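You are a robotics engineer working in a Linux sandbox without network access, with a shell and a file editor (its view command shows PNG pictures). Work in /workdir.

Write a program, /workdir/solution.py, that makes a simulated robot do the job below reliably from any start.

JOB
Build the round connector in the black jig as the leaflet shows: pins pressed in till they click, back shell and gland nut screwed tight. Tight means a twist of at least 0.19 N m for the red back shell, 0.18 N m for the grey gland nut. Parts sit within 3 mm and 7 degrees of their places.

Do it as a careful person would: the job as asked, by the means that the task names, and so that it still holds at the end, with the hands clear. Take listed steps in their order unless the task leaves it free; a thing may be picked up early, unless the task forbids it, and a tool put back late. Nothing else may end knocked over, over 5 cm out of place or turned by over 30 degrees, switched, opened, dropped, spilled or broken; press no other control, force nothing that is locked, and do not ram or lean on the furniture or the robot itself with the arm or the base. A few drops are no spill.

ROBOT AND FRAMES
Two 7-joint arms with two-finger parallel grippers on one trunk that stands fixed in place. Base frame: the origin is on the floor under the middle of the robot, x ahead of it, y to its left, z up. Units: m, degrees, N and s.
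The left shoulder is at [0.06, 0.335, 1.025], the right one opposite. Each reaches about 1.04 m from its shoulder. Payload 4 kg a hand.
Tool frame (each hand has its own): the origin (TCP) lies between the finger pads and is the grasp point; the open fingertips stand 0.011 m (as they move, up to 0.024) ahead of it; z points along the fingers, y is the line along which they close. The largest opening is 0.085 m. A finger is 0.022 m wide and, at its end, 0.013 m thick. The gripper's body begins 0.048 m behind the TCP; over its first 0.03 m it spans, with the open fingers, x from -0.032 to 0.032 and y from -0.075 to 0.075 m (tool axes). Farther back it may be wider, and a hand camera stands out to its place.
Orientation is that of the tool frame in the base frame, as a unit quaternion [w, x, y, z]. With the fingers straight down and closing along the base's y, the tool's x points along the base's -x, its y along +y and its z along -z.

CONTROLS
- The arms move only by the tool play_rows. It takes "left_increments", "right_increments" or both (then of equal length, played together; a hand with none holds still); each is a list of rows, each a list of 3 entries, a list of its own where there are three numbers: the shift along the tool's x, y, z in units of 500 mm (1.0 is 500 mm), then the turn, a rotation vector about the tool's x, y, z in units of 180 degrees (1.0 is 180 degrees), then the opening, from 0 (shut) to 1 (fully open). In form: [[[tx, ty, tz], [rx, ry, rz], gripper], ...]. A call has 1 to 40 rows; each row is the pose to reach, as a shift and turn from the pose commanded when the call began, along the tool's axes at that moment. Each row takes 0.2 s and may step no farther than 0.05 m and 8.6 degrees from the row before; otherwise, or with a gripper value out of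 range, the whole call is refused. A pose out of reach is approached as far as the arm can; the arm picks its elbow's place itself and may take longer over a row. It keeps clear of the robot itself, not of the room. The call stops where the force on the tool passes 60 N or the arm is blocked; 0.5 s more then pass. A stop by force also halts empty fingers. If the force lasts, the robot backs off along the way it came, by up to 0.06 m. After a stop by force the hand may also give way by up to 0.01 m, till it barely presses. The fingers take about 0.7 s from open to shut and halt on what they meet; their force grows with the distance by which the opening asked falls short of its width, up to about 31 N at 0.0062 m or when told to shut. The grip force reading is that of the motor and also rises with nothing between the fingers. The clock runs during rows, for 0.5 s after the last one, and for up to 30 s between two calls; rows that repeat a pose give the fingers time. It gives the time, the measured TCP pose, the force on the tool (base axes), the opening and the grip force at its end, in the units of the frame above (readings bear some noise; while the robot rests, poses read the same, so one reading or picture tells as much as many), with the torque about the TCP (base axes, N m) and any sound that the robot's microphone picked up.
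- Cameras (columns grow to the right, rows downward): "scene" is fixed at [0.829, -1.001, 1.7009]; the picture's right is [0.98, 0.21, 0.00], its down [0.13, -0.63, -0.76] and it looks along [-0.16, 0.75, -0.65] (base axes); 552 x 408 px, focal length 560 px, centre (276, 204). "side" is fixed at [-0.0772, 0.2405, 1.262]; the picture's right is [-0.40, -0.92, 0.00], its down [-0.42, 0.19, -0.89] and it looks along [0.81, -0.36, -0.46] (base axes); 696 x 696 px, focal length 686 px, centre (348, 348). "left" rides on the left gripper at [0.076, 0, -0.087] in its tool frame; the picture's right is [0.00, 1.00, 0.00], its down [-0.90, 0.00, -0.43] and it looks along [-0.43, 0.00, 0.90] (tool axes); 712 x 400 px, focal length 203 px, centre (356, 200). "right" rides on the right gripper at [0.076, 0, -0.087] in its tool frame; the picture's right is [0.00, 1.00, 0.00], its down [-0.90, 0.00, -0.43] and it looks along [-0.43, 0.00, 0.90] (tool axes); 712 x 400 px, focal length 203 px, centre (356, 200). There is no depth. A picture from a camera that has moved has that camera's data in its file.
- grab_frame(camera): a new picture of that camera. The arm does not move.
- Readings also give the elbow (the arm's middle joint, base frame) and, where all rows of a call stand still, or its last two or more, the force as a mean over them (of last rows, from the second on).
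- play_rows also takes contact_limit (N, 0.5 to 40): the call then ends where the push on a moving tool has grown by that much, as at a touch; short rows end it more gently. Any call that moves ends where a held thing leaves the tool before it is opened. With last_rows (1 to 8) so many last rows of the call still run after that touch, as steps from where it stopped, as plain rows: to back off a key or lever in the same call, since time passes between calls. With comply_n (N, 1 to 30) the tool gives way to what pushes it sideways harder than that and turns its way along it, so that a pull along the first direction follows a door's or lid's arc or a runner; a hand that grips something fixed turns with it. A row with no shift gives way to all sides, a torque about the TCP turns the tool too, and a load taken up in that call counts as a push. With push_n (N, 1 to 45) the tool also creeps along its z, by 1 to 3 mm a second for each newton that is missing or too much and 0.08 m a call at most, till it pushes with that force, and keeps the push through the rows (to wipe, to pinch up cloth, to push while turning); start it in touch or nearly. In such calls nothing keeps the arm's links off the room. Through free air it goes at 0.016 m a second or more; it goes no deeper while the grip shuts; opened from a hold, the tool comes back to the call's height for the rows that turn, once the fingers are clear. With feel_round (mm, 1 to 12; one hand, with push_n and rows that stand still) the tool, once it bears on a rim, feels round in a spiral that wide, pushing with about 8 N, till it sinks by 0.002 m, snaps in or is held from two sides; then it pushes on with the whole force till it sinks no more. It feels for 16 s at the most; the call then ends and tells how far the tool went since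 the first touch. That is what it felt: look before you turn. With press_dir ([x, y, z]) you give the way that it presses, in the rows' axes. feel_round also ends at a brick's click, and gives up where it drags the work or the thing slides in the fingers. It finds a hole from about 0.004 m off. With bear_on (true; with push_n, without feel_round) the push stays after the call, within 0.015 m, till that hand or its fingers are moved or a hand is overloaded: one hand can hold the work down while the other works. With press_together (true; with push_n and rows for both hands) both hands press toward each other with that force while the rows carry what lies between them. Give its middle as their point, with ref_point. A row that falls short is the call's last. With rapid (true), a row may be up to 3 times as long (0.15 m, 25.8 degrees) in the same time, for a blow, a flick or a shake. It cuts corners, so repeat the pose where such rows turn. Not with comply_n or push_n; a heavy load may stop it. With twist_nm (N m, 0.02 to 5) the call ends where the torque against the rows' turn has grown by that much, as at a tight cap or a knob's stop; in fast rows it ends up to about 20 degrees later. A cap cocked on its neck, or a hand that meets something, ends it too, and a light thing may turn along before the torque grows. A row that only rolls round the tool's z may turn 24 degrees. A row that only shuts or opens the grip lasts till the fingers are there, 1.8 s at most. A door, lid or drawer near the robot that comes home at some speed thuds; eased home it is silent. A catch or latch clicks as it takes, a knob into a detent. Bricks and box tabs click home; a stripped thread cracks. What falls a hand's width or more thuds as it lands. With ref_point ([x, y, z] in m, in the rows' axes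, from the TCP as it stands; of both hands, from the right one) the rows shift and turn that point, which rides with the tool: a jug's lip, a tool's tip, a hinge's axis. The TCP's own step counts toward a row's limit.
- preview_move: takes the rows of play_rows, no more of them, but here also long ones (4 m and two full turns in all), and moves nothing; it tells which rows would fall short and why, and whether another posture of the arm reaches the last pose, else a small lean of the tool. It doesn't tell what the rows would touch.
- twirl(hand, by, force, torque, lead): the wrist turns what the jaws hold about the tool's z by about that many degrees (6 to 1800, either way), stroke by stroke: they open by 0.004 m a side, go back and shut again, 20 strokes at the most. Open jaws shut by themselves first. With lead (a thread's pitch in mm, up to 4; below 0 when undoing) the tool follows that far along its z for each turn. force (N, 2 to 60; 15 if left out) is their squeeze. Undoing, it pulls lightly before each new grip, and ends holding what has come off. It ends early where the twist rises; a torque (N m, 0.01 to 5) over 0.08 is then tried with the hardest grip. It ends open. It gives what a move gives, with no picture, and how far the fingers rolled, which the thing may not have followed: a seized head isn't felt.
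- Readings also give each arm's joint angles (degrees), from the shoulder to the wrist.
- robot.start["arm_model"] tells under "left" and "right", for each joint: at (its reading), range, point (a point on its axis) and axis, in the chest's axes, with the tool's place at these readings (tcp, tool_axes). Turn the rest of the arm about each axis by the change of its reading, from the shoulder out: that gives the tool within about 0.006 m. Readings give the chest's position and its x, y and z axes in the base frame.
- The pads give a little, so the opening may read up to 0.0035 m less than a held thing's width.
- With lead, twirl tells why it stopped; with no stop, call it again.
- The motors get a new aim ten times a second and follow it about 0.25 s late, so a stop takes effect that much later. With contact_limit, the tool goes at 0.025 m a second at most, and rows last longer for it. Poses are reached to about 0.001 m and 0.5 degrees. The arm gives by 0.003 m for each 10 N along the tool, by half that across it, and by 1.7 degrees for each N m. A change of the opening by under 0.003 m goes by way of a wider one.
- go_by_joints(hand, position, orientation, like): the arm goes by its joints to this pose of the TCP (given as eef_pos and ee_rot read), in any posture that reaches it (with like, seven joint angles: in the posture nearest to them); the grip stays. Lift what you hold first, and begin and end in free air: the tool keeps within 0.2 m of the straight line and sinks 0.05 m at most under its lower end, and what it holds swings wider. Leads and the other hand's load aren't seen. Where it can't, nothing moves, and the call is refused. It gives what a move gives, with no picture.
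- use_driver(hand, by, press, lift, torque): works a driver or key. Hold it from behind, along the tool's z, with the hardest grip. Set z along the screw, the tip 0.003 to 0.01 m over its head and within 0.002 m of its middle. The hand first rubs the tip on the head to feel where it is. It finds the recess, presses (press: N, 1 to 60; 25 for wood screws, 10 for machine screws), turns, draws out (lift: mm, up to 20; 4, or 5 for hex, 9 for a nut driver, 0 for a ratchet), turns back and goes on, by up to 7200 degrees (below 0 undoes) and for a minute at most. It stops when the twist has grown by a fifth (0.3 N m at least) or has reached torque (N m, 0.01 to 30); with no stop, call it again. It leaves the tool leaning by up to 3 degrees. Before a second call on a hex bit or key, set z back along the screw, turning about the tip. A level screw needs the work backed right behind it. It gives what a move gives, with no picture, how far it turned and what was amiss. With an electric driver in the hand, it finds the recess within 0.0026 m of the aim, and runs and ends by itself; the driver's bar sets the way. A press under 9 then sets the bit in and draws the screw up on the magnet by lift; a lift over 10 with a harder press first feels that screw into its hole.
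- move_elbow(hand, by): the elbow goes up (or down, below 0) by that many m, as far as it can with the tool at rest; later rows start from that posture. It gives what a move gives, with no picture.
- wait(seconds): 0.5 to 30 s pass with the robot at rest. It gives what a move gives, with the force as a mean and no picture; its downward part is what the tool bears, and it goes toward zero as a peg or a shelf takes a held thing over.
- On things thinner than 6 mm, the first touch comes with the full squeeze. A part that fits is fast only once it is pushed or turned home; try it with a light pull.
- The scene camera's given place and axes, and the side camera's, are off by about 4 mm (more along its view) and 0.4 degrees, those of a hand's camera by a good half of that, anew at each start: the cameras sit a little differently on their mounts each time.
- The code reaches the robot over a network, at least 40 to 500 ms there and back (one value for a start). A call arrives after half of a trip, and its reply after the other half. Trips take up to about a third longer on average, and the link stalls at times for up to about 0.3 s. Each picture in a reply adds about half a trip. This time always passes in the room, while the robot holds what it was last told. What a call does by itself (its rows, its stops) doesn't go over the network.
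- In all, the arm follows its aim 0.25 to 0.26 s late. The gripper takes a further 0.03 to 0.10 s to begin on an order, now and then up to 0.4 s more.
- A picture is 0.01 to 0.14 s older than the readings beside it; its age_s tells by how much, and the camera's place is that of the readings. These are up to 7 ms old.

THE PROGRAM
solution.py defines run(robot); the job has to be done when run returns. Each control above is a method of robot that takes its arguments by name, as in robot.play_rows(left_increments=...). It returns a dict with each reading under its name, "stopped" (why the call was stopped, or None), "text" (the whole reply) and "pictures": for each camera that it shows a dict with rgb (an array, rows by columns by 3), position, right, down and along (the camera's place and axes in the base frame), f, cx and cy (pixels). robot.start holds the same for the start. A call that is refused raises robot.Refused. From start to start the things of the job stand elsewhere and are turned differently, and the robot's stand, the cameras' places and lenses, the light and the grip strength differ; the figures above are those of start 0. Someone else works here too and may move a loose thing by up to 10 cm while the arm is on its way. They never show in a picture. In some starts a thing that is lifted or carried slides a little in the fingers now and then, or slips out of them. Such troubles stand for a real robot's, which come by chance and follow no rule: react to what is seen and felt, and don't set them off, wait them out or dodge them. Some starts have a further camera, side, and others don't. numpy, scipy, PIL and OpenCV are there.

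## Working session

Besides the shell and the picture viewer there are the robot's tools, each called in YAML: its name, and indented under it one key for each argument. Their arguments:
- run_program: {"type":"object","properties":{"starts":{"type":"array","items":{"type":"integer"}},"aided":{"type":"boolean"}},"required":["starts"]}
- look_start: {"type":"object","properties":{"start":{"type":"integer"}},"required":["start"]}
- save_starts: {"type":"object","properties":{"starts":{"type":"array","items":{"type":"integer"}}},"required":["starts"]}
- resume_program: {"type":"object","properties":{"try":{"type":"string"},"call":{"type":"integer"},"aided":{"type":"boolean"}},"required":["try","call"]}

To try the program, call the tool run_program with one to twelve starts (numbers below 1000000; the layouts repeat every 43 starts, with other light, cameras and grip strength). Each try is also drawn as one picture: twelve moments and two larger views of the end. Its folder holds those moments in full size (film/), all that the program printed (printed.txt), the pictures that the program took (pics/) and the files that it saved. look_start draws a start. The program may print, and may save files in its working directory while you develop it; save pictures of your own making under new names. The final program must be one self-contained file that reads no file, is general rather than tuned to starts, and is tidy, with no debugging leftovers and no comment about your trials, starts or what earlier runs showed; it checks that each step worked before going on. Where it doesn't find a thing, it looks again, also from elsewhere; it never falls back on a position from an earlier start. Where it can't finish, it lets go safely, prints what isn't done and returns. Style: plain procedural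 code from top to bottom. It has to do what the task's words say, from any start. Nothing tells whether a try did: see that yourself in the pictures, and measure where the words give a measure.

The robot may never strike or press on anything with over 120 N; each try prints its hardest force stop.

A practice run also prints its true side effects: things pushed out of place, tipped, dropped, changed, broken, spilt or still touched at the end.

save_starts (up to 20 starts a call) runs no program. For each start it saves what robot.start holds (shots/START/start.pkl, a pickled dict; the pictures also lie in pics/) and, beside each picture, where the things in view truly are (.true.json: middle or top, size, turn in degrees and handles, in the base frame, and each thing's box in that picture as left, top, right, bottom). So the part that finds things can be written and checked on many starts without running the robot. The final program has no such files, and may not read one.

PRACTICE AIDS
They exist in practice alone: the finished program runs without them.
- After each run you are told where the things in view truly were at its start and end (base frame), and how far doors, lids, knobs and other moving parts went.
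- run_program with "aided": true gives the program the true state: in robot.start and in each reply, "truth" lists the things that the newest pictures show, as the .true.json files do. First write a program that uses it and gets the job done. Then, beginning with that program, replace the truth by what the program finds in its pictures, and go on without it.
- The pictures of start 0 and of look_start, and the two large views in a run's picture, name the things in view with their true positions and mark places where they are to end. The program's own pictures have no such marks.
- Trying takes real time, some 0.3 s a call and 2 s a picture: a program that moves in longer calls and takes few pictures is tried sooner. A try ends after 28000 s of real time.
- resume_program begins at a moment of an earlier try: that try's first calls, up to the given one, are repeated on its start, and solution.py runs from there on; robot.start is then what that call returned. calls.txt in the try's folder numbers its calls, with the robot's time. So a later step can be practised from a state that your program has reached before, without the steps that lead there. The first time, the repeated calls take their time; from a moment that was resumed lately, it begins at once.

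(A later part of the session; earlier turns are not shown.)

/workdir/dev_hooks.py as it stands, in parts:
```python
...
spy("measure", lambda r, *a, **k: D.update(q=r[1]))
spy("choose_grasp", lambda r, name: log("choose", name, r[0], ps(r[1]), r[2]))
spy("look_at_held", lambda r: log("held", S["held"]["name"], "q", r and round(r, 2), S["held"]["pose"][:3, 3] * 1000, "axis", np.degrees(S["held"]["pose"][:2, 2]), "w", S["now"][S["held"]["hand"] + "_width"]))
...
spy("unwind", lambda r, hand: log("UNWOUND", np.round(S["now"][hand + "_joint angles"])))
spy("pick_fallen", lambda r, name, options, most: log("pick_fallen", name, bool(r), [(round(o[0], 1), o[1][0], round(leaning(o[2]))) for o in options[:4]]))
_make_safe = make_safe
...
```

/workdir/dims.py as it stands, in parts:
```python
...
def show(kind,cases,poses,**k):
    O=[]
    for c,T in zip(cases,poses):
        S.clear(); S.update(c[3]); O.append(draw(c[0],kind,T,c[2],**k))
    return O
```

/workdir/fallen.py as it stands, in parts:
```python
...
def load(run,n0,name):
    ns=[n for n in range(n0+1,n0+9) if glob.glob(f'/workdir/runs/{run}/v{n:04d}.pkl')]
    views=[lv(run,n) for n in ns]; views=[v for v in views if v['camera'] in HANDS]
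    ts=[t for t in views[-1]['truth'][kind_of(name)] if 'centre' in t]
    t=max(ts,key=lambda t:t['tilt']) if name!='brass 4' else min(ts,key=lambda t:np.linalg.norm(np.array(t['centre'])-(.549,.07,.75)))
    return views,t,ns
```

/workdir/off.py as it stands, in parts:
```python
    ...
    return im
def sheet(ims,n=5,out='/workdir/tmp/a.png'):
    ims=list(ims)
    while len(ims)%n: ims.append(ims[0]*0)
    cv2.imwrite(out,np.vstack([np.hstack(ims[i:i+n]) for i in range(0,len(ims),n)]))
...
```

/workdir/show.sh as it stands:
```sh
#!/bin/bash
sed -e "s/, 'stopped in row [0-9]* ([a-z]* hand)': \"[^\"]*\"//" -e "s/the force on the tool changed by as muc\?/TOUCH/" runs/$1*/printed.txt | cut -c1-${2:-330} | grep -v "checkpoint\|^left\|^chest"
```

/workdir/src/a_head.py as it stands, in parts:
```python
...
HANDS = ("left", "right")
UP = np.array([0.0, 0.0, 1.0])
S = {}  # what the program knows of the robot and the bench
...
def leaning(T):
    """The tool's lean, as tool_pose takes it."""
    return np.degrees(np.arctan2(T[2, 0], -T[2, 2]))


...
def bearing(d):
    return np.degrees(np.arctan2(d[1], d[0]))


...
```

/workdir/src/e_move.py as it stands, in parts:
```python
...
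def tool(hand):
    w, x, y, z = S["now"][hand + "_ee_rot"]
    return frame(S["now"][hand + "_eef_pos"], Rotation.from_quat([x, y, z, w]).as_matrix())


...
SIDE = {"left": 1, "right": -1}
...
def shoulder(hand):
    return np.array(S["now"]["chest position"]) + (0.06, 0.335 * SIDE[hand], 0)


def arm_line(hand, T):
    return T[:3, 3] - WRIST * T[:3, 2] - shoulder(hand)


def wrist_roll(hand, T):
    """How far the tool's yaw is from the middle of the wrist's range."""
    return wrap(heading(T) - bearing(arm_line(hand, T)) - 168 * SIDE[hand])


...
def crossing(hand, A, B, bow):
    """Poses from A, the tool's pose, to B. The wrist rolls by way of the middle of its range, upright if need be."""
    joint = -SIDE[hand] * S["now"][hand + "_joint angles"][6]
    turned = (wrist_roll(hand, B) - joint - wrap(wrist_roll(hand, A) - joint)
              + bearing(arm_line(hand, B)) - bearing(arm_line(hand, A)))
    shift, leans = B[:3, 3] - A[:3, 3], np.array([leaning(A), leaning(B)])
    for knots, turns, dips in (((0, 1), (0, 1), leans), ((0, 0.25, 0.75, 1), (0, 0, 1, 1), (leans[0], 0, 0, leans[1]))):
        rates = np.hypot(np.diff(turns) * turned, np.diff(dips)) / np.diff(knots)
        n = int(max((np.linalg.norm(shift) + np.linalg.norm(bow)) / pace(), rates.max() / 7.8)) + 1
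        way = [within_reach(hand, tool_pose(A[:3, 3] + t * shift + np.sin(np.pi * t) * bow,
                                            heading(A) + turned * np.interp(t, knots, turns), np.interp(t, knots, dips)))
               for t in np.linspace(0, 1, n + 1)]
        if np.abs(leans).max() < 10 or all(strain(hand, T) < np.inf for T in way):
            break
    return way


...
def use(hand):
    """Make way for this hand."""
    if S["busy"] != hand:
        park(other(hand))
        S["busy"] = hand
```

run_program:
  starts: [0,9,10,11]
  aided: true

```text
start 0: the program ran to its end; ended at 549 s after 256 calls; force stops 0; side effects: pc pin2 on the floor; picture: runs/023_start0/film.png
truly, at the start (base frame, m): flanged shell middle [0.592, 0.006, 0.759], turned -118.0 degrees; orange insert middle [0.717, -0.161, 0.753], turned -133.0 degrees; white pin spacer middle [0.716, 0.086, 0.746], turned -105.0 degrees; black rubber seal middle [0.602, -0.126, 0.751], turned -102.0 degrees; yellow clamp ring middle [0.865, -0.263, 0.746], turned -90.0 degrees; green earth pin middle [0.485, 0.104, 0.777], turned -16.0 degrees; brass pin middle [0.419, 0.122, 0.778], turned -16.0 degrees; brass pin middle [0.452, 0.113, 0.778], turned -16.0 degrees; brass pin middle [0.518, 0.095, 0.778], turned -16.0 degrees; brass pin middle [0.55, 0.085, 0.778], turned -16.0 degrees; red back shell middle [0.947, -0.182, 0.778], turned -82.0 degrees; grey gland nut middle [0.775, -0.077, 0.753], turned -3.0 degrees; pin rack middle [0.485, 0.104, 0.765], turned -16.0 degrees
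truly, at the end (base frame, m): flanged shell middle [0.679, -0.028, 0.763], turned -45.0 degrees; orange insert middle [0.681, -0.027, 0.783], turned -45.0 degrees; white pin spacer middle [0.716, 0.086, 0.746], turned -105.0 degrees; black rubber seal middle [0.602, -0.126, 0.751], turned -102.0 degrees; yellow clamp ring middle [0.865, -0.263, 0.746], turned -90.0 degrees; green earth pin middle [0.69, -0.017, 0.783], turned 9.0 degrees; brass pin middle [0.419, 0.122, 0.778], turned -16.0 degrees; brass pin middle [0.455, 0.773, 0.004], turned -32.0 degrees; brass pin middle [0.665, -0.03, 0.785], turned -105.0 degrees; brass pin middle [0.673, -0.015, 0.785], turned -18.0 degrees; red back shell middle [0.947, -0.182, 0.778], turned -82.0 degrees; grey gland nut middle [0.775, -0.077, 0.753], turned -3.0 degrees; door middle [0.404, 0.899, 0.999], turned to -0.0 degrees (shut 0.0, open 100.0); door lever middle [0.609, 0.695, 1.021], turned to -0.0 degrees (shut 0.0, open 40.0)
truly, parts that move: door turns from 0 (shut) to 100 (open) degrees: 0 at the start, 0 to 0 on the way, -0 at the end; door lever turns from 0 (shut) to 40 (open) degrees: -0 at the start, -0 to -0 on the way, -0 at the end
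Not fitted: brass 3, brass 4, spacer, back, seal, ring, nut.
[254 539s] MISHAP {'brass': [{'centre': [0.419, 0.122, 0.778], 'yaw': -16.0, 'tilt': 0, 'foot_top_z': [0.747, 0.81]}, {'centre': [0.455, 0.773, 0.004], 'yaw': -32.0, 'tilt': 87, 'foot_top_z': [-0.002, 0.011]}, {'centre': [0.665, -0.03, 0.785], 'yaw': -105.0, 'tilt': 0, 'foot_top_z': [0.753, 0.816]}, {'centre': [0.673, -0.015, 0.785], 'yaw': -18.0, 'tilt': 0, 'foot_top_z': [0.753, 0.816]}]}
[254 539s] checkpoint mishap
=============================================================================================================================================================================================================================================================================================================================================================================================================================================================================================================================================================================================================================================================================================================================================================================================================================================================================================================================================================================================================================================================================================================================================================================================================================================================================================================================================================================================================================================================================================================================================================================================================================================================================================================================================================================================================================================================================================================================================================================================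=================================================================================== built 5 t 548.8

start 9: the program ran to its end; ended at 2235 s after 1083 calls; force stops 0; side effects: none; picture: runs/023_start9/film.png
truly, at the start (base frame, m): flanged shell middle [0.377, 0.146, 0.759], turned 152.0 degrees; orange insert middle [0.469, 0.059, 0.753], turned -161.0 degrees; white pin spacer middle [0.69, 0.125, 0.746], turned 32.0 degrees; black rubber seal middle [0.804, 0.01, 0.751], turned 125.0 degrees; yellow clamp ring middle [0.828, -0.096, 0.746], turned -130.0 degrees; green earth pin middle [0.559, 0.228, 0.777], turned -34.0 degrees; brass pin middle [0.503, 0.267, 0.778], turned -34.0 degrees; brass pin middle [0.531, 0.247, 0.778], turned -34.0 degrees; brass pin middle [0.587, 0.209, 0.778], turned -34.0 degrees; brass pin middle [0.616, 0.19, 0.778], turned -34.0 degrees; red back shell middle [0.54, -0.04, 0.778], turned 103.0 degrees; grey gland nut middle [0.683, -0.125, 0.753], turned 161.0 degrees; pin rack middle [0.559, 0.228, 0.765], turned -34.0 degrees; door lever middle [0.573, 0.731, 1.021], turned to -0.0 degrees (shut 0.0, open 40.0)
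truly, at the end (base frame, m): flanged shell middle [0.644, 0.007, 0.763], turned -45.0 degrees; orange insert middle [0.645, 0.008, 0.783], turned -46.0 degrees; white pin spacer middle [0.69, 0.125, 0.746], turned 32.0 degrees; black rubber seal middle [0.804, 0.01, 0.751], turned 125.0 degrees; yellow clamp ring middle [0.828, -0.096, 0.746], turned -130.0 degrees; green earth pin middle [0.486, 0.128, 0.745], turned -47.0 degrees; brass pin middle [0.503, 0.267, 0.778], turned -34.0 degrees; brass pin middle [0.531, 0.247, 0.778], turned -34.0 degrees; brass pin middle [0.587, 0.209, 0.778], turned -34.0 degrees; brass pin middle [0.616, 0.19, 0.778], turned -34.0 degrees; red back shell middle [0.51, 0.012, 0.778], turned 97.0 degrees; grey gland nut middle [0.683, -0.125, 0.753], turned 161.0 degrees; door lever middle [0.573, 0.731, 1.021], turned to -0.0 degrees (shut 0.0, open 40.0); door middle [0.369, 0.935, 0.999], turned to 0.0 degrees (shut 0.0, open 100.0)
truly, parts that move: door lever turns from 0 (shut) to 40 (open) degrees: -0 at the start, -0 to -0 on the way, -0 at the end; door turns from 0 (shut) to 100 (open) degrees: 0 at the start, 0 to 0 on the way, 0 at the end
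; the commanded pose is now the measured one
[1078 2225s] MISHAP {'earth': [{'centre': [0.486, 0.128, 0.745], 'yaw': -47.0, 'tilt': 88, 'foot_top_z': [0.738, 0.753]}]}
[1078 2225s] checkpoint mishap
Stopped, as the earth could not be fitted. Not fitted: earth, brass 1, brass 2, brass 3, brass 4, spacer, back, seal, ring, nut.
[1081 2229s] MISHAP {'earth': [{'centre': [0.486, 0.128, 0.745], 'yaw': -47.0, 'tilt': 88, 'foot_top_z': [0.738, 0.753]}]}
[1081 2229s] checkpoint mishap
==============================================================================================================================================================================================================================================================================================================================================================================================================================================================================================================================================================================================================================================================================================================================================================================================================================================================================================================================================================================================================================================================================================================================================================================================================================================================================================================================================================================================================================================================================================================================================================================================================================================================================================================================================================================================================================================================================================================================================================================================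================================================================================== built 2 t 2234.8

start 10: the program ran to its end; ended at 688 s after 327 calls; force stops 0; side effects: none; picture: runs/023_start10/film.png
truly, at the start (base frame, m): flanged shell middle [0.393, -0.013, 0.759], turned 140.0 degrees; orange insert middle [0.337, 0.035, 0.753], turned -54.0 degrees; white pin spacer middle [0.598, -0.182, 0.746], turned 30.0 degrees; black rubber seal middle [0.478, -0.063, 0.751], turned 156.0 degrees; yellow clamp ring middle [0.615, -0.28, 0.746], turned 53.0 degrees; green earth pin middle [0.537, 0.082, 0.777], turned -34.0 degrees; brass pin middle [0.48, 0.12, 0.778], turned -34.0 degrees; brass pin middle [0.508, 0.101, 0.778], turned -34.0 degrees; brass pin middle [0.565, 0.063, 0.778], turned -34.0 degrees; brass pin middle [0.593, 0.044, 0.778], turned -34.0 degrees; red back shell middle [0.766, -0.262, 0.778], turned 179.0 degrees; grey gland nut middle [0.665, -0.153, 0.753], turned 37.0 degrees; leaflet middle [0.7, 0.138, 0.873], turned -44.0 degrees; pin rack middle [0.537, 0.082, 0.765], turned -34.0 degrees; door lever middle [0.503, 0.66, 1.021], turned to -0.0 degrees (shut 0.0, open 40.0)
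truly, at the end (base frame, m): flanged shell middle [0.573, -0.063, 0.763], turned -45.0 degrees; orange insert middle [0.575, -0.062, 0.783], turned -45.0 degrees; white pin spacer middle [0.598, -0.182, 0.746], turned 30.0 degrees; black rubber seal middle [0.478, -0.063, 0.751], turned 156.0 degrees; yellow clamp ring middle [0.615, -0.28, 0.746], turned 53.0 degrees; green earth pin middle [0.584, -0.053, 0.783], turned -143.0 degrees; brass pin middle [0.48, 0.12, 0.778], turned -34.0 degrees; brass pin middle [0.504, 0.023, 0.744], turned -129.0 degrees; brass pin middle [0.559, -0.065, 0.785], turned -35.0 degrees; brass pin middle [0.567, -0.05, 0.785], turned -41.0 degrees; red back shell middle [0.766, -0.262, 0.778], turned 179.0 degrees; grey gland nut middle [0.665, -0.153, 0.753], turned 37.0 degrees; door lever middle [0.503, 0.66, 1.021], turned to -0.0 degrees (shut 0.0, open 40.0); door middle [0.298, 0.864, 0.999], turned to 0.0 degrees (shut 0.0, open 100.0)
truly, parts that move: door lever turns from 0 (shut) to 40 (open) degrees: -0 at the start, -0 to -0 on the way, -0 at the end; door turns from 0 (shut) to 100 (open) degrees: 0 at the start, 0 to 0 on the way, 0 at the end
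d. Not fitted: brass 3, brass 4, spacer, back, seal, ring, nut.
[325 682s] MISHAP {'brass': [{'centre': [0.48, 0.12, 0.778], 'yaw': -34.0, 'tilt': 0, 'foot_top_z': [0.747, 0.81]}, {'centre': [0.504, 0.023, 0.744], 'yaw': -129.0, 'tilt': 87, 'foot_top_z': [0.737, 0.752]}, {'centre': [0.559, -0.065, 0.785], 'yaw': -35.0, 'tilt': 0, 'foot_top_z': [0.753, 0.816]}, {'centre': [0.567, -0.05, 0.785], 'yaw': -41.0, 'tilt': 0, 'foot_top_z': [0.753, 0.816]}]}
[325 682s] checkpoint mishap
=============================================================================================================================================================================================================================================================================================================================================================================================================================================================================================================================================================================================================================================================================================================================================================================================================================================================================================================================================================================================================================================================================================================================================================================================================================================================================================================================================================================================================================================================================================================================================================================================================================================================================================================================================================================================================================================================================================================================================================================================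=================================================================================== built 5 t 687.6

start 11: the program ran to its end; ended at 153 s after 53 calls; force stops 0; side effects: none; picture: runs/023_start11/film.png
truly, at the start (base frame, m): flanged shell middle [0.399, 0.05, 0.759], turned 138.0 degrees; orange insert middle [0.359, 0.19, 0.753], turned 118.0 degrees; white pin spacer middle [0.45, -0.027, 0.746], turned -114.0 degrees; black rubber seal middle [0.677, -0.004, 0.751], turned 78.0 degrees; yellow clamp ring middle [0.688, -0.094, 0.746], turned -23.0 degrees; green earth pin middle [0.512, 0.181, 0.777], turned -34.0 degrees; brass pin middle [0.456, 0.219, 0.778], turned -34.0 degrees; brass pin middle [0.484, 0.2, 0.778], turned -34.0 degrees; brass pin middle [0.54, 0.161, 0.778], turned -34.0 degrees; brass pin middle [0.568, 0.142, 0.778], turned -34.0 degrees; red back shell middle [0.793, -0.089, 0.778], turned -114.0 degrees; grey gland nut middle [0.578, -0.131, 0.753], turned -112.0 degrees; pin rack middle [0.512, 0.181, 0.765], turned -34.0 degrees; leaflet middle [0.773, 0.173, 0.873], turned -49.0 degrees; door lever middle [0.503, 0.731, 1.021], turned to -0.0 degrees (shut 0.0, open 40.0)
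truly, at the end (base frame, m): flanged shell middle [0.467, -0.089, 0.759], turned -52.0 degrees; orange insert middle [0.359, 0.19, 0.753], turned 118.0 degrees; white pin spacer middle [0.45, -0.027, 0.746], turned -114.0 degrees; black rubber seal middle [0.677, -0.004, 0.751], turned 78.0 degrees; yellow clamp ring middle [0.688, -0.094, 0.746], turned -23.0 degrees; green earth pin middle [0.512, 0.181, 0.777], turned -34.0 degrees; brass pin middle [0.456, 0.219, 0.778], turned -34.0 degrees; brass pin middle [0.484, 0.2, 0.778], turned -34.0 degrees; brass pin middle [0.54, 0.161, 0.778], turned -34.0 degrees; brass pin middle [0.568, 0.142, 0.778], turned -34.0 degrees; red back shell middle [0.793, -0.089, 0.778], turned -114.0 degrees; grey gland nut middle [0.578, -0.131, 0.753], turned -112.0 degrees; pin rack middle [0.512, 0.181, 0.765], turned -34.0 degrees; leaflet middle [0.773, 0.173, 0.873], turned -49.0 degrees
truly, parts that move: door lever turns from 0 (shut) to 40 (open) degrees: -0 at the start, -0 to -0 on the way, -0 at the end
[{'centre': [0.467, -0.089, 0.759], 'yaw': -52.0, 'tilt': 180, 'foot_top_z': [0.74, 0.778]}]}
[51 120s] checkpoint mishap
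Stopped, as there is no free way for the hand. Not fitted: shell, insert, earth, brass 1, brass 2, brass 3, brass 4, spacer, back, seal, ring, nut.
[52 152s] MISHAP {'shell': [{'centre': [0.467, -0.089, 0.759], 'yaw': -52.0, 'tilt': 180, 'foot_top_z': [0.74, 0.778]}]}
[52 152s] checkpoint mishap
The hand could not be parked: there is no free way for the hand
================================================================================================================================================================================================================================================================================================================================================================================================================================================================================================================================================================================================================================================================================================================================================================================================================================================================================================================================================================================================================================================================================================================================================================================================================================================================================================================================================================================================================================================================================================================================================================================================================================================================================================================================================================================================================================================================================================================================================================================================================================================================================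 built 0 t 153.1
```

```bash
cd /workdir; cat > brief.sh <<'E'
#!/bin/bash
./show.sh $1 400 | grep -v "choose\|look_for\|picked\|===\|survey\|MISHAP\|   ERR\|twirl\|'push'\|TOUCH\|calibrated\|touch .* proud -\?[01]\." | sed -e "s/; the commanded pose is now the measured one//; s/stopped in row [0-9]* ([a-z]* hand): //; s/{'stopped': //" | cut -c1-${2:-150}
E
chmod +x brief.sh; for r in 0 10 11; do echo "-- $r"; ./brief.sh 023_start$r | sed -n '/FORCED/,$p' | grep -v "seated\|set_in\|held" | head -32; done; echo "-- 9";  ./brief.sh 023_start9 | sed -n '/FORCED/,$p' | head -40
```

```text
-- 0
[51 116s] FORCED DROP insert 4 15 (705.9 -128.1 775.8 y-111.1 t0.2)
Trying again: forced drop
[73 165s] fallen insert (705.1 -128.0 740.1 y-109.2 t0.2) q 0.72 colour 0.74 ERR [-0.2 -0.6  0.1] tilt 0 dyaw 0.8
[73 165s] FOUND insert (705.0 -128.0 739.9 y-109.3 t0.0) ERR [-0.3 -0.6 -0.1] tilt 0 dyaw 0.7
Traceback (most recent call last):
  File "solution.py", line 1849, in g
    try: after(r, *a, **k)
         ~~~~~^^^^^^^^^^^^
TypeError: <lambda>() takes 2 positional arguments but 3 were given
Traceback (most recent call last):
  File "solution.py", line 1849, in g
    try: after(r, *a, **k)
         ~~~~~^^^^^^^^^^^^
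TypeError: <lambda>() takes 2 positional arguments but 3 were given
Traceback (most recent call last):
  File "solution.py", line 1849, in g
    try: after(r, *a, **k)
         ~~~~~^^^^^^^^^^^^
TypeError: <lambda>() takes 2 positional arguments but 3 were given
Traceback (most recent call last):
  File "solution.py", line 1849, in g
    try: after(r, *a, **k)
         ~~~~~^^^^^^^^^^^^
TypeError: <lambda>() takes 2 positional arguments but 3 were given
Traceback (most recent call last):
  File "solution.py", line 1849, in g
    try: after(r, *a, **k)
         ~~~~~^^^^^^^^^^^^
TypeError: <lambda>() takes 2 positional arguments but 3 were given
Traceback (most recent call last):
  File "solution.py", line 1849, in g
    try: after(r, *a, **k)
-- 10
[76 146s] FORCED DROP earth 2 13 (531.3 64.4 808.4 y140.1 t0.4)
Trying again: forced drop
[100 196s] fallen earth (531.1 64.9 791.0 y-105.0 t0.8) q 0.68 colour 0.72 ERR [-0.1  0.5  1. ] tilt 0 dyaw 0.0
[100 196s] FOUND earth (531.1 64.9 791.0 y-105.0 t0.8) ERR [-0.1  0.5  1. ] tilt 0 dyaw 0.0
Traceback (most recent call last):
  File "solution.py", line 1849, in g
    try: after(r, *a, **k)
         ~~~~~^^^^^^^^^^^^
TypeError: <lambda>() takes 2 positional arguments but 3 were given
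Traceback (most recent call last):
  File "solution.py", line 1849, in g
    try: after(r, *a, **k)
         ~~~~~^^^^^^^^^^^^
TypeError: <lambda>() takes 2 positional arguments but 3 were given
Traceback (most recent call last):
  File "solution.py", line 1849, in g
    try: after(r, *a, **k)
         ~~~~~^^^^^^^^^^^^
TypeError: <lambda>() takes 2 positional arguments but 3 were given
Traceback (most recent call last):
  File "solution.py", line 1849, in g
    try: after(r, *a, **k)
         ~~~~~^^^^^^^^^^^^
TypeError: <lambda>() takes 2 positional arguments but 3 were given
Traceback (most recent call last):
  File "solution.py", line 1849, in g
    try: after(r, *a, **k)
         ~~~~~^^^^^^^^^^^^
TypeError: <lambda>() takes 2 positional arguments but 3 were given
[170 314s] FORCED DROP brass 2 12 13 (558.9 -65.2 812.4 y134.7 t0.1)
Trying again: forced drop
[183 332s] FOUND brass 2 (559.1 -65.5 752.9 y-45.6 t0.0) ERR [ 0.1  0.5 -0.6] tilt 0 dyaw 0.0
-- 11
[29 76s] FORCED DROP shell 15 27 (500.6 24.9 788.6 y31.6 t0.2)
Trying again: forced drop
[51 120s] fallen shell (465.8 -89.3 779.3 y128.8 t176.2) q 0.48 colour 0.95 ERR [0.  0.  1.3] tilt 180 dyaw -179.2
[51 120s] FOUND shell (467.0 -88.9 777.5 y129.2 t180.0) ERR [ 0.   0.1 -0.5] tilt 180 dyaw -178.8
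[51 120s] pick_fallen shell False []
Trying again: there is no free way for the hand
Stopped, as there is no free way for the hand. Not fitted: shell, insert, earth, brass 1, brass 2, brass 3, brass 4, spacer, back, seal, ring, nut.
The hand could not be parked: there is no free way for the hand
-- 9
[52 122s] FORCED DROP insert 16 18 (644.1 6.2 798.4 y-45.1 t0.6)
Trying again: forced drop
[66 146s] fallen insert (643.8 5.5 779.4 y-48.4 t20.4) q 0.70 colour 0.85 ERR [0.4 0.2 1.2] tilt 20 dyaw -3.4
[66 146s] FOUND insert (643.8 5.5 779.4 y-48.4 t20.4) ERR [0.4 0.2 1.2] tilt 20 dyaw -3.4
[73 168s] pick_fallen insert True [(np.float64(0.1), 'l', 10), (np.float64(0.1), 'l', 0), (np.float64(0.2), 'l', 20), (np.float64(0.4), 'l', -20)]
[78 180s] set_down insert (508.7 101.2 739.9 y-45.5 t0.0) lean -11
[80 183s] FOUND insert (508.7 101.9 739.9 y-45.8 t0.0) ERR [-0.   0.2 -0.1] tilt 0 dyaw 0.2
Traceback (most recent call last):
  File "solution.py", line 1849, in g
    try: after(r, *a, **k)
         ~~~~~^^^^^^^^^^^^
TypeError: <lambda>() takes 2 positional arguments but 3 were given
Traceback (most recent call last):
  File "solution.py", line 1849, in g
    try: after(r, *a, **k)
         ~~~~~^^^^^^^^^^^^
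TypeError: <lambda>() takes 2 positional arguments but 3 were given
[88 195s] held insert q 0.68 [-0.16  0.11 38.88] axis [ 0.17 -0.01] w 0.0451
[90 199s] held insert q 0.7 [-0.17  0.11 38.82] axis [ 0.39 -0.06] w 0.0451
[92 202s] set_in insert [ 0.27 -0.01  0.22]
[100 211s] seated insert q 0.83 off [ 0.18 -0.28  0.11] ERR [ 0.1 -0.1 -0. ] tilt 0 dyaw 0.4
Traceback (most recent call last):
  File "solution.py", line 1849, in g
    try: after(r, *a, **k)
         ~~~~~^^^^^^^^^^^^
TypeError: <lambda>() takes 2 positional arguments but 3 were given
Traceback (most recent call last):
  File "solution.py", line 1849, in g
    try: after(r, *a, **k)
         ~~~~~^^^^^^^^^^^^
TypeError: <lambda>() takes 2 positional arguments but 3 were given
[111 225s] held earth q 0.58 [ 0.83 -0.43 78.27] axis [-0.19  0.37] w 0.0107
[112 229s] FORCED DROP earth 7 15 (605.8 123.5 798.6 y170.5 t0.4)
Trying again: forced drop
[134 272s] fallen earth (514.5 172.3 744.9 y-149.4 t87.3) q 0.54 colour 0.87 ERR [0.1 0.6 1.5] tilt 88 dyaw 0.0
[134 272s] FOUND earth (513.8 171.9 743.6 y-149.6 t88.0) ERR [-0.7  0.2 -0.3] tilt 88 dyaw 0.0
[135 272s] preview left hand would fall short: row 25, 26, 27, 28, 29, 30, 31 (row 25: joint 6, 7 at its end (1 is at the shoulder); short by 0.001 m 
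[136 272s] preview left hand would fall short: row 25, 26, 27, 28, 29, 30, 31, 32, 33, 34, 35 (row 25: joint 6, 7 at its end (1 is at the shoulder); s
[137 272s] preview left hand would fall short: row 25, 26, 27, 28, 29, 30, 31, 32, 33, 34, 35 (row 25: joint 6, 7 at its end (1 is at the shoulder); s
[137 272s] pick_fallen earth False [(np.float64(3.2), 'l', -20), (np.float64(3.3), 'l', -40), (np.float64(3.3), 'l', -30), (np.float64(33.3), 'l', -10
```

```bash
cd /workdir; sed -i 's/spy("choose_grasp", lambda r, name:/spy("choose_grasp", lambda r, name, *a:/; s/\[(round(o\[0\], 1), o/[(float(round(o[0], 1)), o/' dev_hooks.py; sed -i 's/| sed -e/| grep -v "^Traceback\\|^  \\|^TypeError" | sed -e/' brief.sh; for r in 0 10; do echo "-- $r"; ./brief.sh 023_start$r | sed -n '/FORCED DROP [eb]/,$p' | grep -v "seated\|forced drop" | sed 's/np.float64//g' | tail -n +1 | grep -v "held brass [12]\|held earth" | head -32; done; echo "-- 9";  ./brief.sh 023_start9 | sed -n '/pick_fallen earth/,$p' | sed 's/np.float64//g' | grep -v "^.*preview" | head -24
```

```text
-- 0
[164 340s] FORCED DROP brass 2 14 14 (666.0 -31.9 810.0 y90.7 t0.2)
[174 356s] FOUND brass 2 (665.2 -30.6 752.9 y-44.1 t0.0) ERR [ 0.2 -0.6 -0.6] tilt 0 dyaw -0.0
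[194 392s] held brass 3 q 0.78 [ 1.12 -0.51 74.97] axis [-0.12  0.5 ] w 0.0096
[195 395s] FORCED DROP brass 3 4 18 (500.0 80.7 807.3 y159.8 t0.8)
[198 399s] play_rows {'heard': 'thud, thud, thud'} [-0.8, 0.1, 0.5] w 0.0
[248 526s] UNWOUND [-3. 26. 15. 67. -6. 87.  6.]
Stopped, as the brass 3 is nowhere to be seen. Not fitted: brass 3, brass 4, spacer, back, seal, ring, nut.
-- 10
[76 146s] FORCED DROP earth 2 13 (531.3 64.4 808.4 y140.1 t0.4)
[100 196s] fallen earth (531.1 64.9 791.0 y-105.0 t0.8) q 0.68 colour 0.72 ERR [-0.1  0.5  1. ] tilt 0 dyaw 0.0
[100 196s] FOUND earth (531.1 64.9 791.0 y-105.0 t0.8) ERR [-0.1  0.5  1. ] tilt 0 dyaw 0.0
[119 238s] set_in earth [ 0.44  1.08 11.99]
[147 277s] set_in brass 1 [ 0.41 -0.38 12.65]
[170 314s] FORCED DROP brass 2 12 13 (558.9 -65.2 812.4 y134.7 t0.1)
[183 332s] FOUND brass 2 (559.1 -65.5 752.9 y-45.6 t0.0) ERR [ 0.1  0.5 -0.6] tilt 0 dyaw 0.0
[204 362s] held brass 3 q 0.86 [-0.31  0.58 75.22] axis [-0.19 -0.46] w 0.0097
[205 366s] FORCED DROP brass 3 9 14 (558.3 -43.6 837.6 y124.7 t0.6)
[216 382s] touch brass 3 proud -4.5
[225 402s] fallen brass 3 (580.6 -67.0 814.3 y-99.8 t149.7) q 0.33 colour 0.01 ERR [ 23.3 -17.8   2.1] tilt 0 dyaw 0.0
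[241 452s] fallen brass 3 (524.9 -0.7 742.1 y131.2 t85.7) q 0.59 colour 0.77 ERR [ 0.2 -0.   0.5] tilt 87 dyaw -0.0
[241 452s] FOUND brass 3 (525.1 -0.7 743.0 y131.2 t88.0) ERR [ 0.3 -0.   0.1] tilt 87 dyaw 0.0
[241 452s] pick_fallen brass 3 False [((32.1), 'r', -10), ((35.8), 'r', -20), ((40.9), 'r', -30), ((45.1), 'r'
[242 452s] preview right hand would fall short: row 26, 27, 28, 29, 30, 31, 32 (row 26: joint 6, 7 at its end (1 is at the shoulder); short by 0.002 m
[243 452s] preview right hand would fall short: row 25, 26, 27, 28, 29, 30, 31 (row 25: joint 6, 7 at its end (1 is at the shoulder); short by 0.003 m
[244 452s] preview right hand would fall short: row 25, 26, 27, 28, 29, 30, 31 (row 25: joint 6, 7 at its end (1 is at the shoulder); short by 0.002 m
[244 452s] pick_fallen brass 3 False [((15.6), 'r', 40), ((17.5), 'r', 30), ((18.8), 'r', 20), ((21.8), 'r', -
Trying again: the brass 3 lies where the fingers cannot take it
[261 505s] fallen brass 3 (524.9 -0.6 741.9 y131.4 t85.3) q 0.64 colour 0.84 ERR [ 0.2 -0.1  0.5] tilt 87 dyaw -0.0
[261 505s] FOUND brass 3 (525.0 -0.7 743.0 y131.4 t88.0) ERR [ 0.2 -0.1  0.1] tilt 87 dyaw 0.0
[261 505s] pick_fallen brass 3 False [((31.7), 'r', -10), ((35.3), 'r', -20), ((40.4), 'r', -30), ((44.6), 'r'
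[262 505s] preview right hand would fall short: row 26, 27, 28, 29, 30, 31 (row 26: joint 6, 7 at its end (1 is at the shoulder); short by 0.003 m and
[263 505s] preview right hand would fall short: row 25, 26, 27, 28, 29, 30 (row 25: joint 6, 7 at its end (1 is at the shoulder); short by 0.003 m and
[264 505s] preview right hand would fall short: row 25, 26, 27, 28, 29, 30 (row 25: joint 6, 7 at its end (1 is at the shoulder); short by 0.002 m and
[264 505s] pick_fallen brass 3 False [((15.4), 'r', 40), ((17.2), 'r', 30), ((18.5), 'r', 20), ((21.4), 'r', -
Trying again: the brass 3 lies where the fingers cannot take it
[281 559s] fallen brass 3 (525.2 -0.4 742.2 y131.7 t85.5) q 0.66 colour 0.84 ERR [0.4 0.1 0.6] tilt 87 dyaw -0.0
[281 559s] FOUND brass 3 (525.1 -0.6 743.0 y131.4 t88.0) ERR [0.3 0.  0.1] tilt 87 dyaw -0.0
[281 559s] pick_fallen brass 3 False [((32.0), 'r', -10), ((35.6), 'r', -20), ((40.8), 'r', -30), ((44.9), 'r'
[282 559s] preview right hand would fall short: row 26, 27, 28, 29, 30, 31 (row 26: joint 6, 7 at its end (1 is at the shoulder); short by 0.002 m and
[283 559s] preview right hand would fall short: row 25, 26, 27, 28, 29, 30 (row 25: joint 6, 7 at its end (1 is at the shoulder); short by 0.001 m and
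-- 9
[137 272s] pick_fallen earth False [((3.2), 'l', -20), ((3.3), 'l', -40), ((3.3), 'l', -30), ((33.3), 'l', -10
[143 300s] pick_fallen earth True [((0.0), 'l', 0), ((0.1), 'l', 0), ((0.1), 'l', -10), ((0.1), 'l', 10)]
[148 310s] set_down earth (500.1 154.6 743.6 y-120.0 t88.0) lean 0
[164 344s] fallen earth (500.9 154.7 745.4 y-119.7 t88.4) q 0.54 colour 0.90 ERR [0.5 0.1 1.4] tilt 88 dyaw -0.0
[164 344s] FOUND earth (500.7 154.3 743.6 y-119.8 t88.0) ERR [ 0.3 -0.4 -0.3] tilt 88 dyaw 0.0
[167 344s] pick_fallen earth False [((2.7), 'l', -30), ((2.9), 'l', -40), ((3.1), 'l', -20), ((33.3), 'l', -10
[178 369s] pick_fallen earth True [((0.0), 'l', 0), ((0.0), 'l', 0), ((0.1), 'l', -10), ((0.1), 'l', 10)]
[183 379s] set_down earth (500.1 154.6 743.6 y-120.0 t88.0) lean 0
[199 413s] fallen earth (500.0 154.6 745.3 y-119.9 t88.2) q 0.50 colour 0.87 ERR [-0.4  0.1  1.3] tilt 88 dyaw 0.0
[199 413s] FOUND earth (500.1 154.2 743.6 y-120.1 t88.0) ERR [-0.5 -0.4 -0.3] tilt 88 dyaw 0.0
[202 413s] pick_fallen earth False [((2.7), 'l', -30), ((2.9), 'l', -40), ((3.1), 'l', -20), ((33.3), 'l', -10
[209 437s] pick_fallen earth True [((0.0), 'l', 0), ((0.0), 'l', 0), ((0.1), 'l', -10), ((0.1), 'l', 10)]
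[214 445s] set_down earth (500.1 154.6 743.6 y-120.0 t88.0) lean 0
[230 480s] fallen earth (500.9 154.3 745.4 y-119.8 t88.8) q 0.51 colour 0.88 ERR [ 0.5 -0.3  1.1] tilt 88 dyaw 0.0
[230 480s] FOUND earth (500.7 153.9 743.6 y-119.9 t88.0) ERR [ 0.3 -0.7 -0.3] tilt 88 dyaw -0.0
[233 480s] pick_fallen earth False [((2.7), 'l', -30), ((2.9), 'l', -40), ((3.1), 'l', -20), ((33.3), 'l', -10
[244 507s] pick_fallen earth True [((0.0), 'l', 0), ((0.0), 'l', 0), ((0.1), 'l', -10), ((0.1), 'l', 10)]
[249 517s] set_down earth (500.1 154.6 743.6 y-120.0 t88.0) lean 0
[265 551s] fallen earth (500.3 154.3 746.1 y-119.8 t89.3) q 0.51 colour 0.84 ERR [-0.1 -0.3  1.4] tilt 88 dyaw -0.0
[265 551s] FOUND earth (500.2 154.3 743.6 y-119.8 t88.0) ERR [-0.2 -0.4 -0.3] tilt 88 dyaw 0.0
[268 551s] pick_fallen earth False [((2.7), 'l', -30), ((2.9), 'l', -40), ((3.1), 'l', -20), ((33.3), 'l', -10
[276 571s] pick_fallen earth True [((0.0), 'l', 0), ((0.0), 'l', 0), ((0.1), 'l', -10), ((0.1), 'l', 10)]
[281 580s] set_down earth (500.1 154.6 743.6 y-120.0 t88.0) lean 0
[297 613s] fallen earth (500.3 154.3 745.4 y-119.6 t88.1) q 0.54 colour 0.91 ERR [-0.1  0.6  1.4] tilt 88 dyaw -0.0
```

```bash
cd /workdir; cat > t.py <<'E'
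exec(open('off.py').read())
rows=[]
for f in sorted(glob.glob('runs/02[123]_*/v*.pkl'))[::2]:
    d=pickle.load(open(f,'rb')); S.clear(); S.update(d['S']); h=d['view']['camera']
    if h not in HANDS: continue
    T=tool(h); a=arm_line(h,T); e=np.array(S['now'][h+'_elbow'])-shoulder(h); n=a/np.linalg.norm(a)
    u=UP-n*n[2]; u/=np.linalg.norm(u); w=np.cross(u,n)
    sw=np.degrees(np.arctan2(e@w,e@u))*SIDE[h]
    j=np.array(S['now'][h+'_joint angles'])
    rows.append([SIDE[h],bearing(a)*SIDE[h],np.linalg.norm(a),np.degrees(np.arcsin(n[2])),sw,leaning(T),wrist_roll(h,T)*SIDE[h],*j])
r=np.array(rows); np.save('tmp/sw.npy',r); print(len(r))
import matplotlib; matplotlib.use('Agg'); import matplotlib.pyplot as P
fig,ax=P.subplots(1,3,figsize=(13,4))
ax[0].scatter(r[:,1],r[:,4],c=r[:,2],s=6); ax[0].set_xlabel('bearing'); ax[0].set_ylabel('swivel outward')
ax[1].scatter(r[:,6],r[:,4],c=r[:,0],s=6); ax[1].set_xlabel('roll')
ax[2].scatter(r[:,6],-r[:,13]*r[:,0]*r[:,0],c=r[:,0],s=6); ax[2].set_xlabel('roll'); ax[2].set_ylabel('j7')
P.tight_layout(); P.savefig('tmp/a.png',dpi=80)
E
python t.py; grep -m2 "preview" runs/023_start9/printed.txt | cut -c1-200; python - <<'E'
import pickle,glob
for f in sorted(glob.glob('/workdir/runs/023_start9/v0*.pkl')):
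    if f.endswith('v0134.pkl'): print(pickle.load(open(f,'rb'))['S']['now']['left_joint angles'])
E
```

```text
437
[135 272s] preview left hand would fall short: row 25, 26, 27, 28, 29, 30, 31 (row 25: joint 6, 7 at its end (1 is at the shoulder); short by 0.001 m and 47.0 degrees; a
[136 272s] preview left hand would fall short: row 25, 26, 27, 28, 29, 30, 31, 32, 33, 34, 35 (row 25: joint 6, 7 at its end (1 is at the shoulder); short by 0.002 m and
[47.9, 41.6, 57.1, 106.5, -42.3, 55.5, -55.8]Traceback (most recent call last):
  File "/workdir/t.py", line 12, in <module>
    import matplotlib; matplotlib.use('Agg'); import matplotlib.pyplot as P
    ^^^^^^^^^^^^^^^^^
ModuleNotFoundError: No module named 'matplotlib'
```

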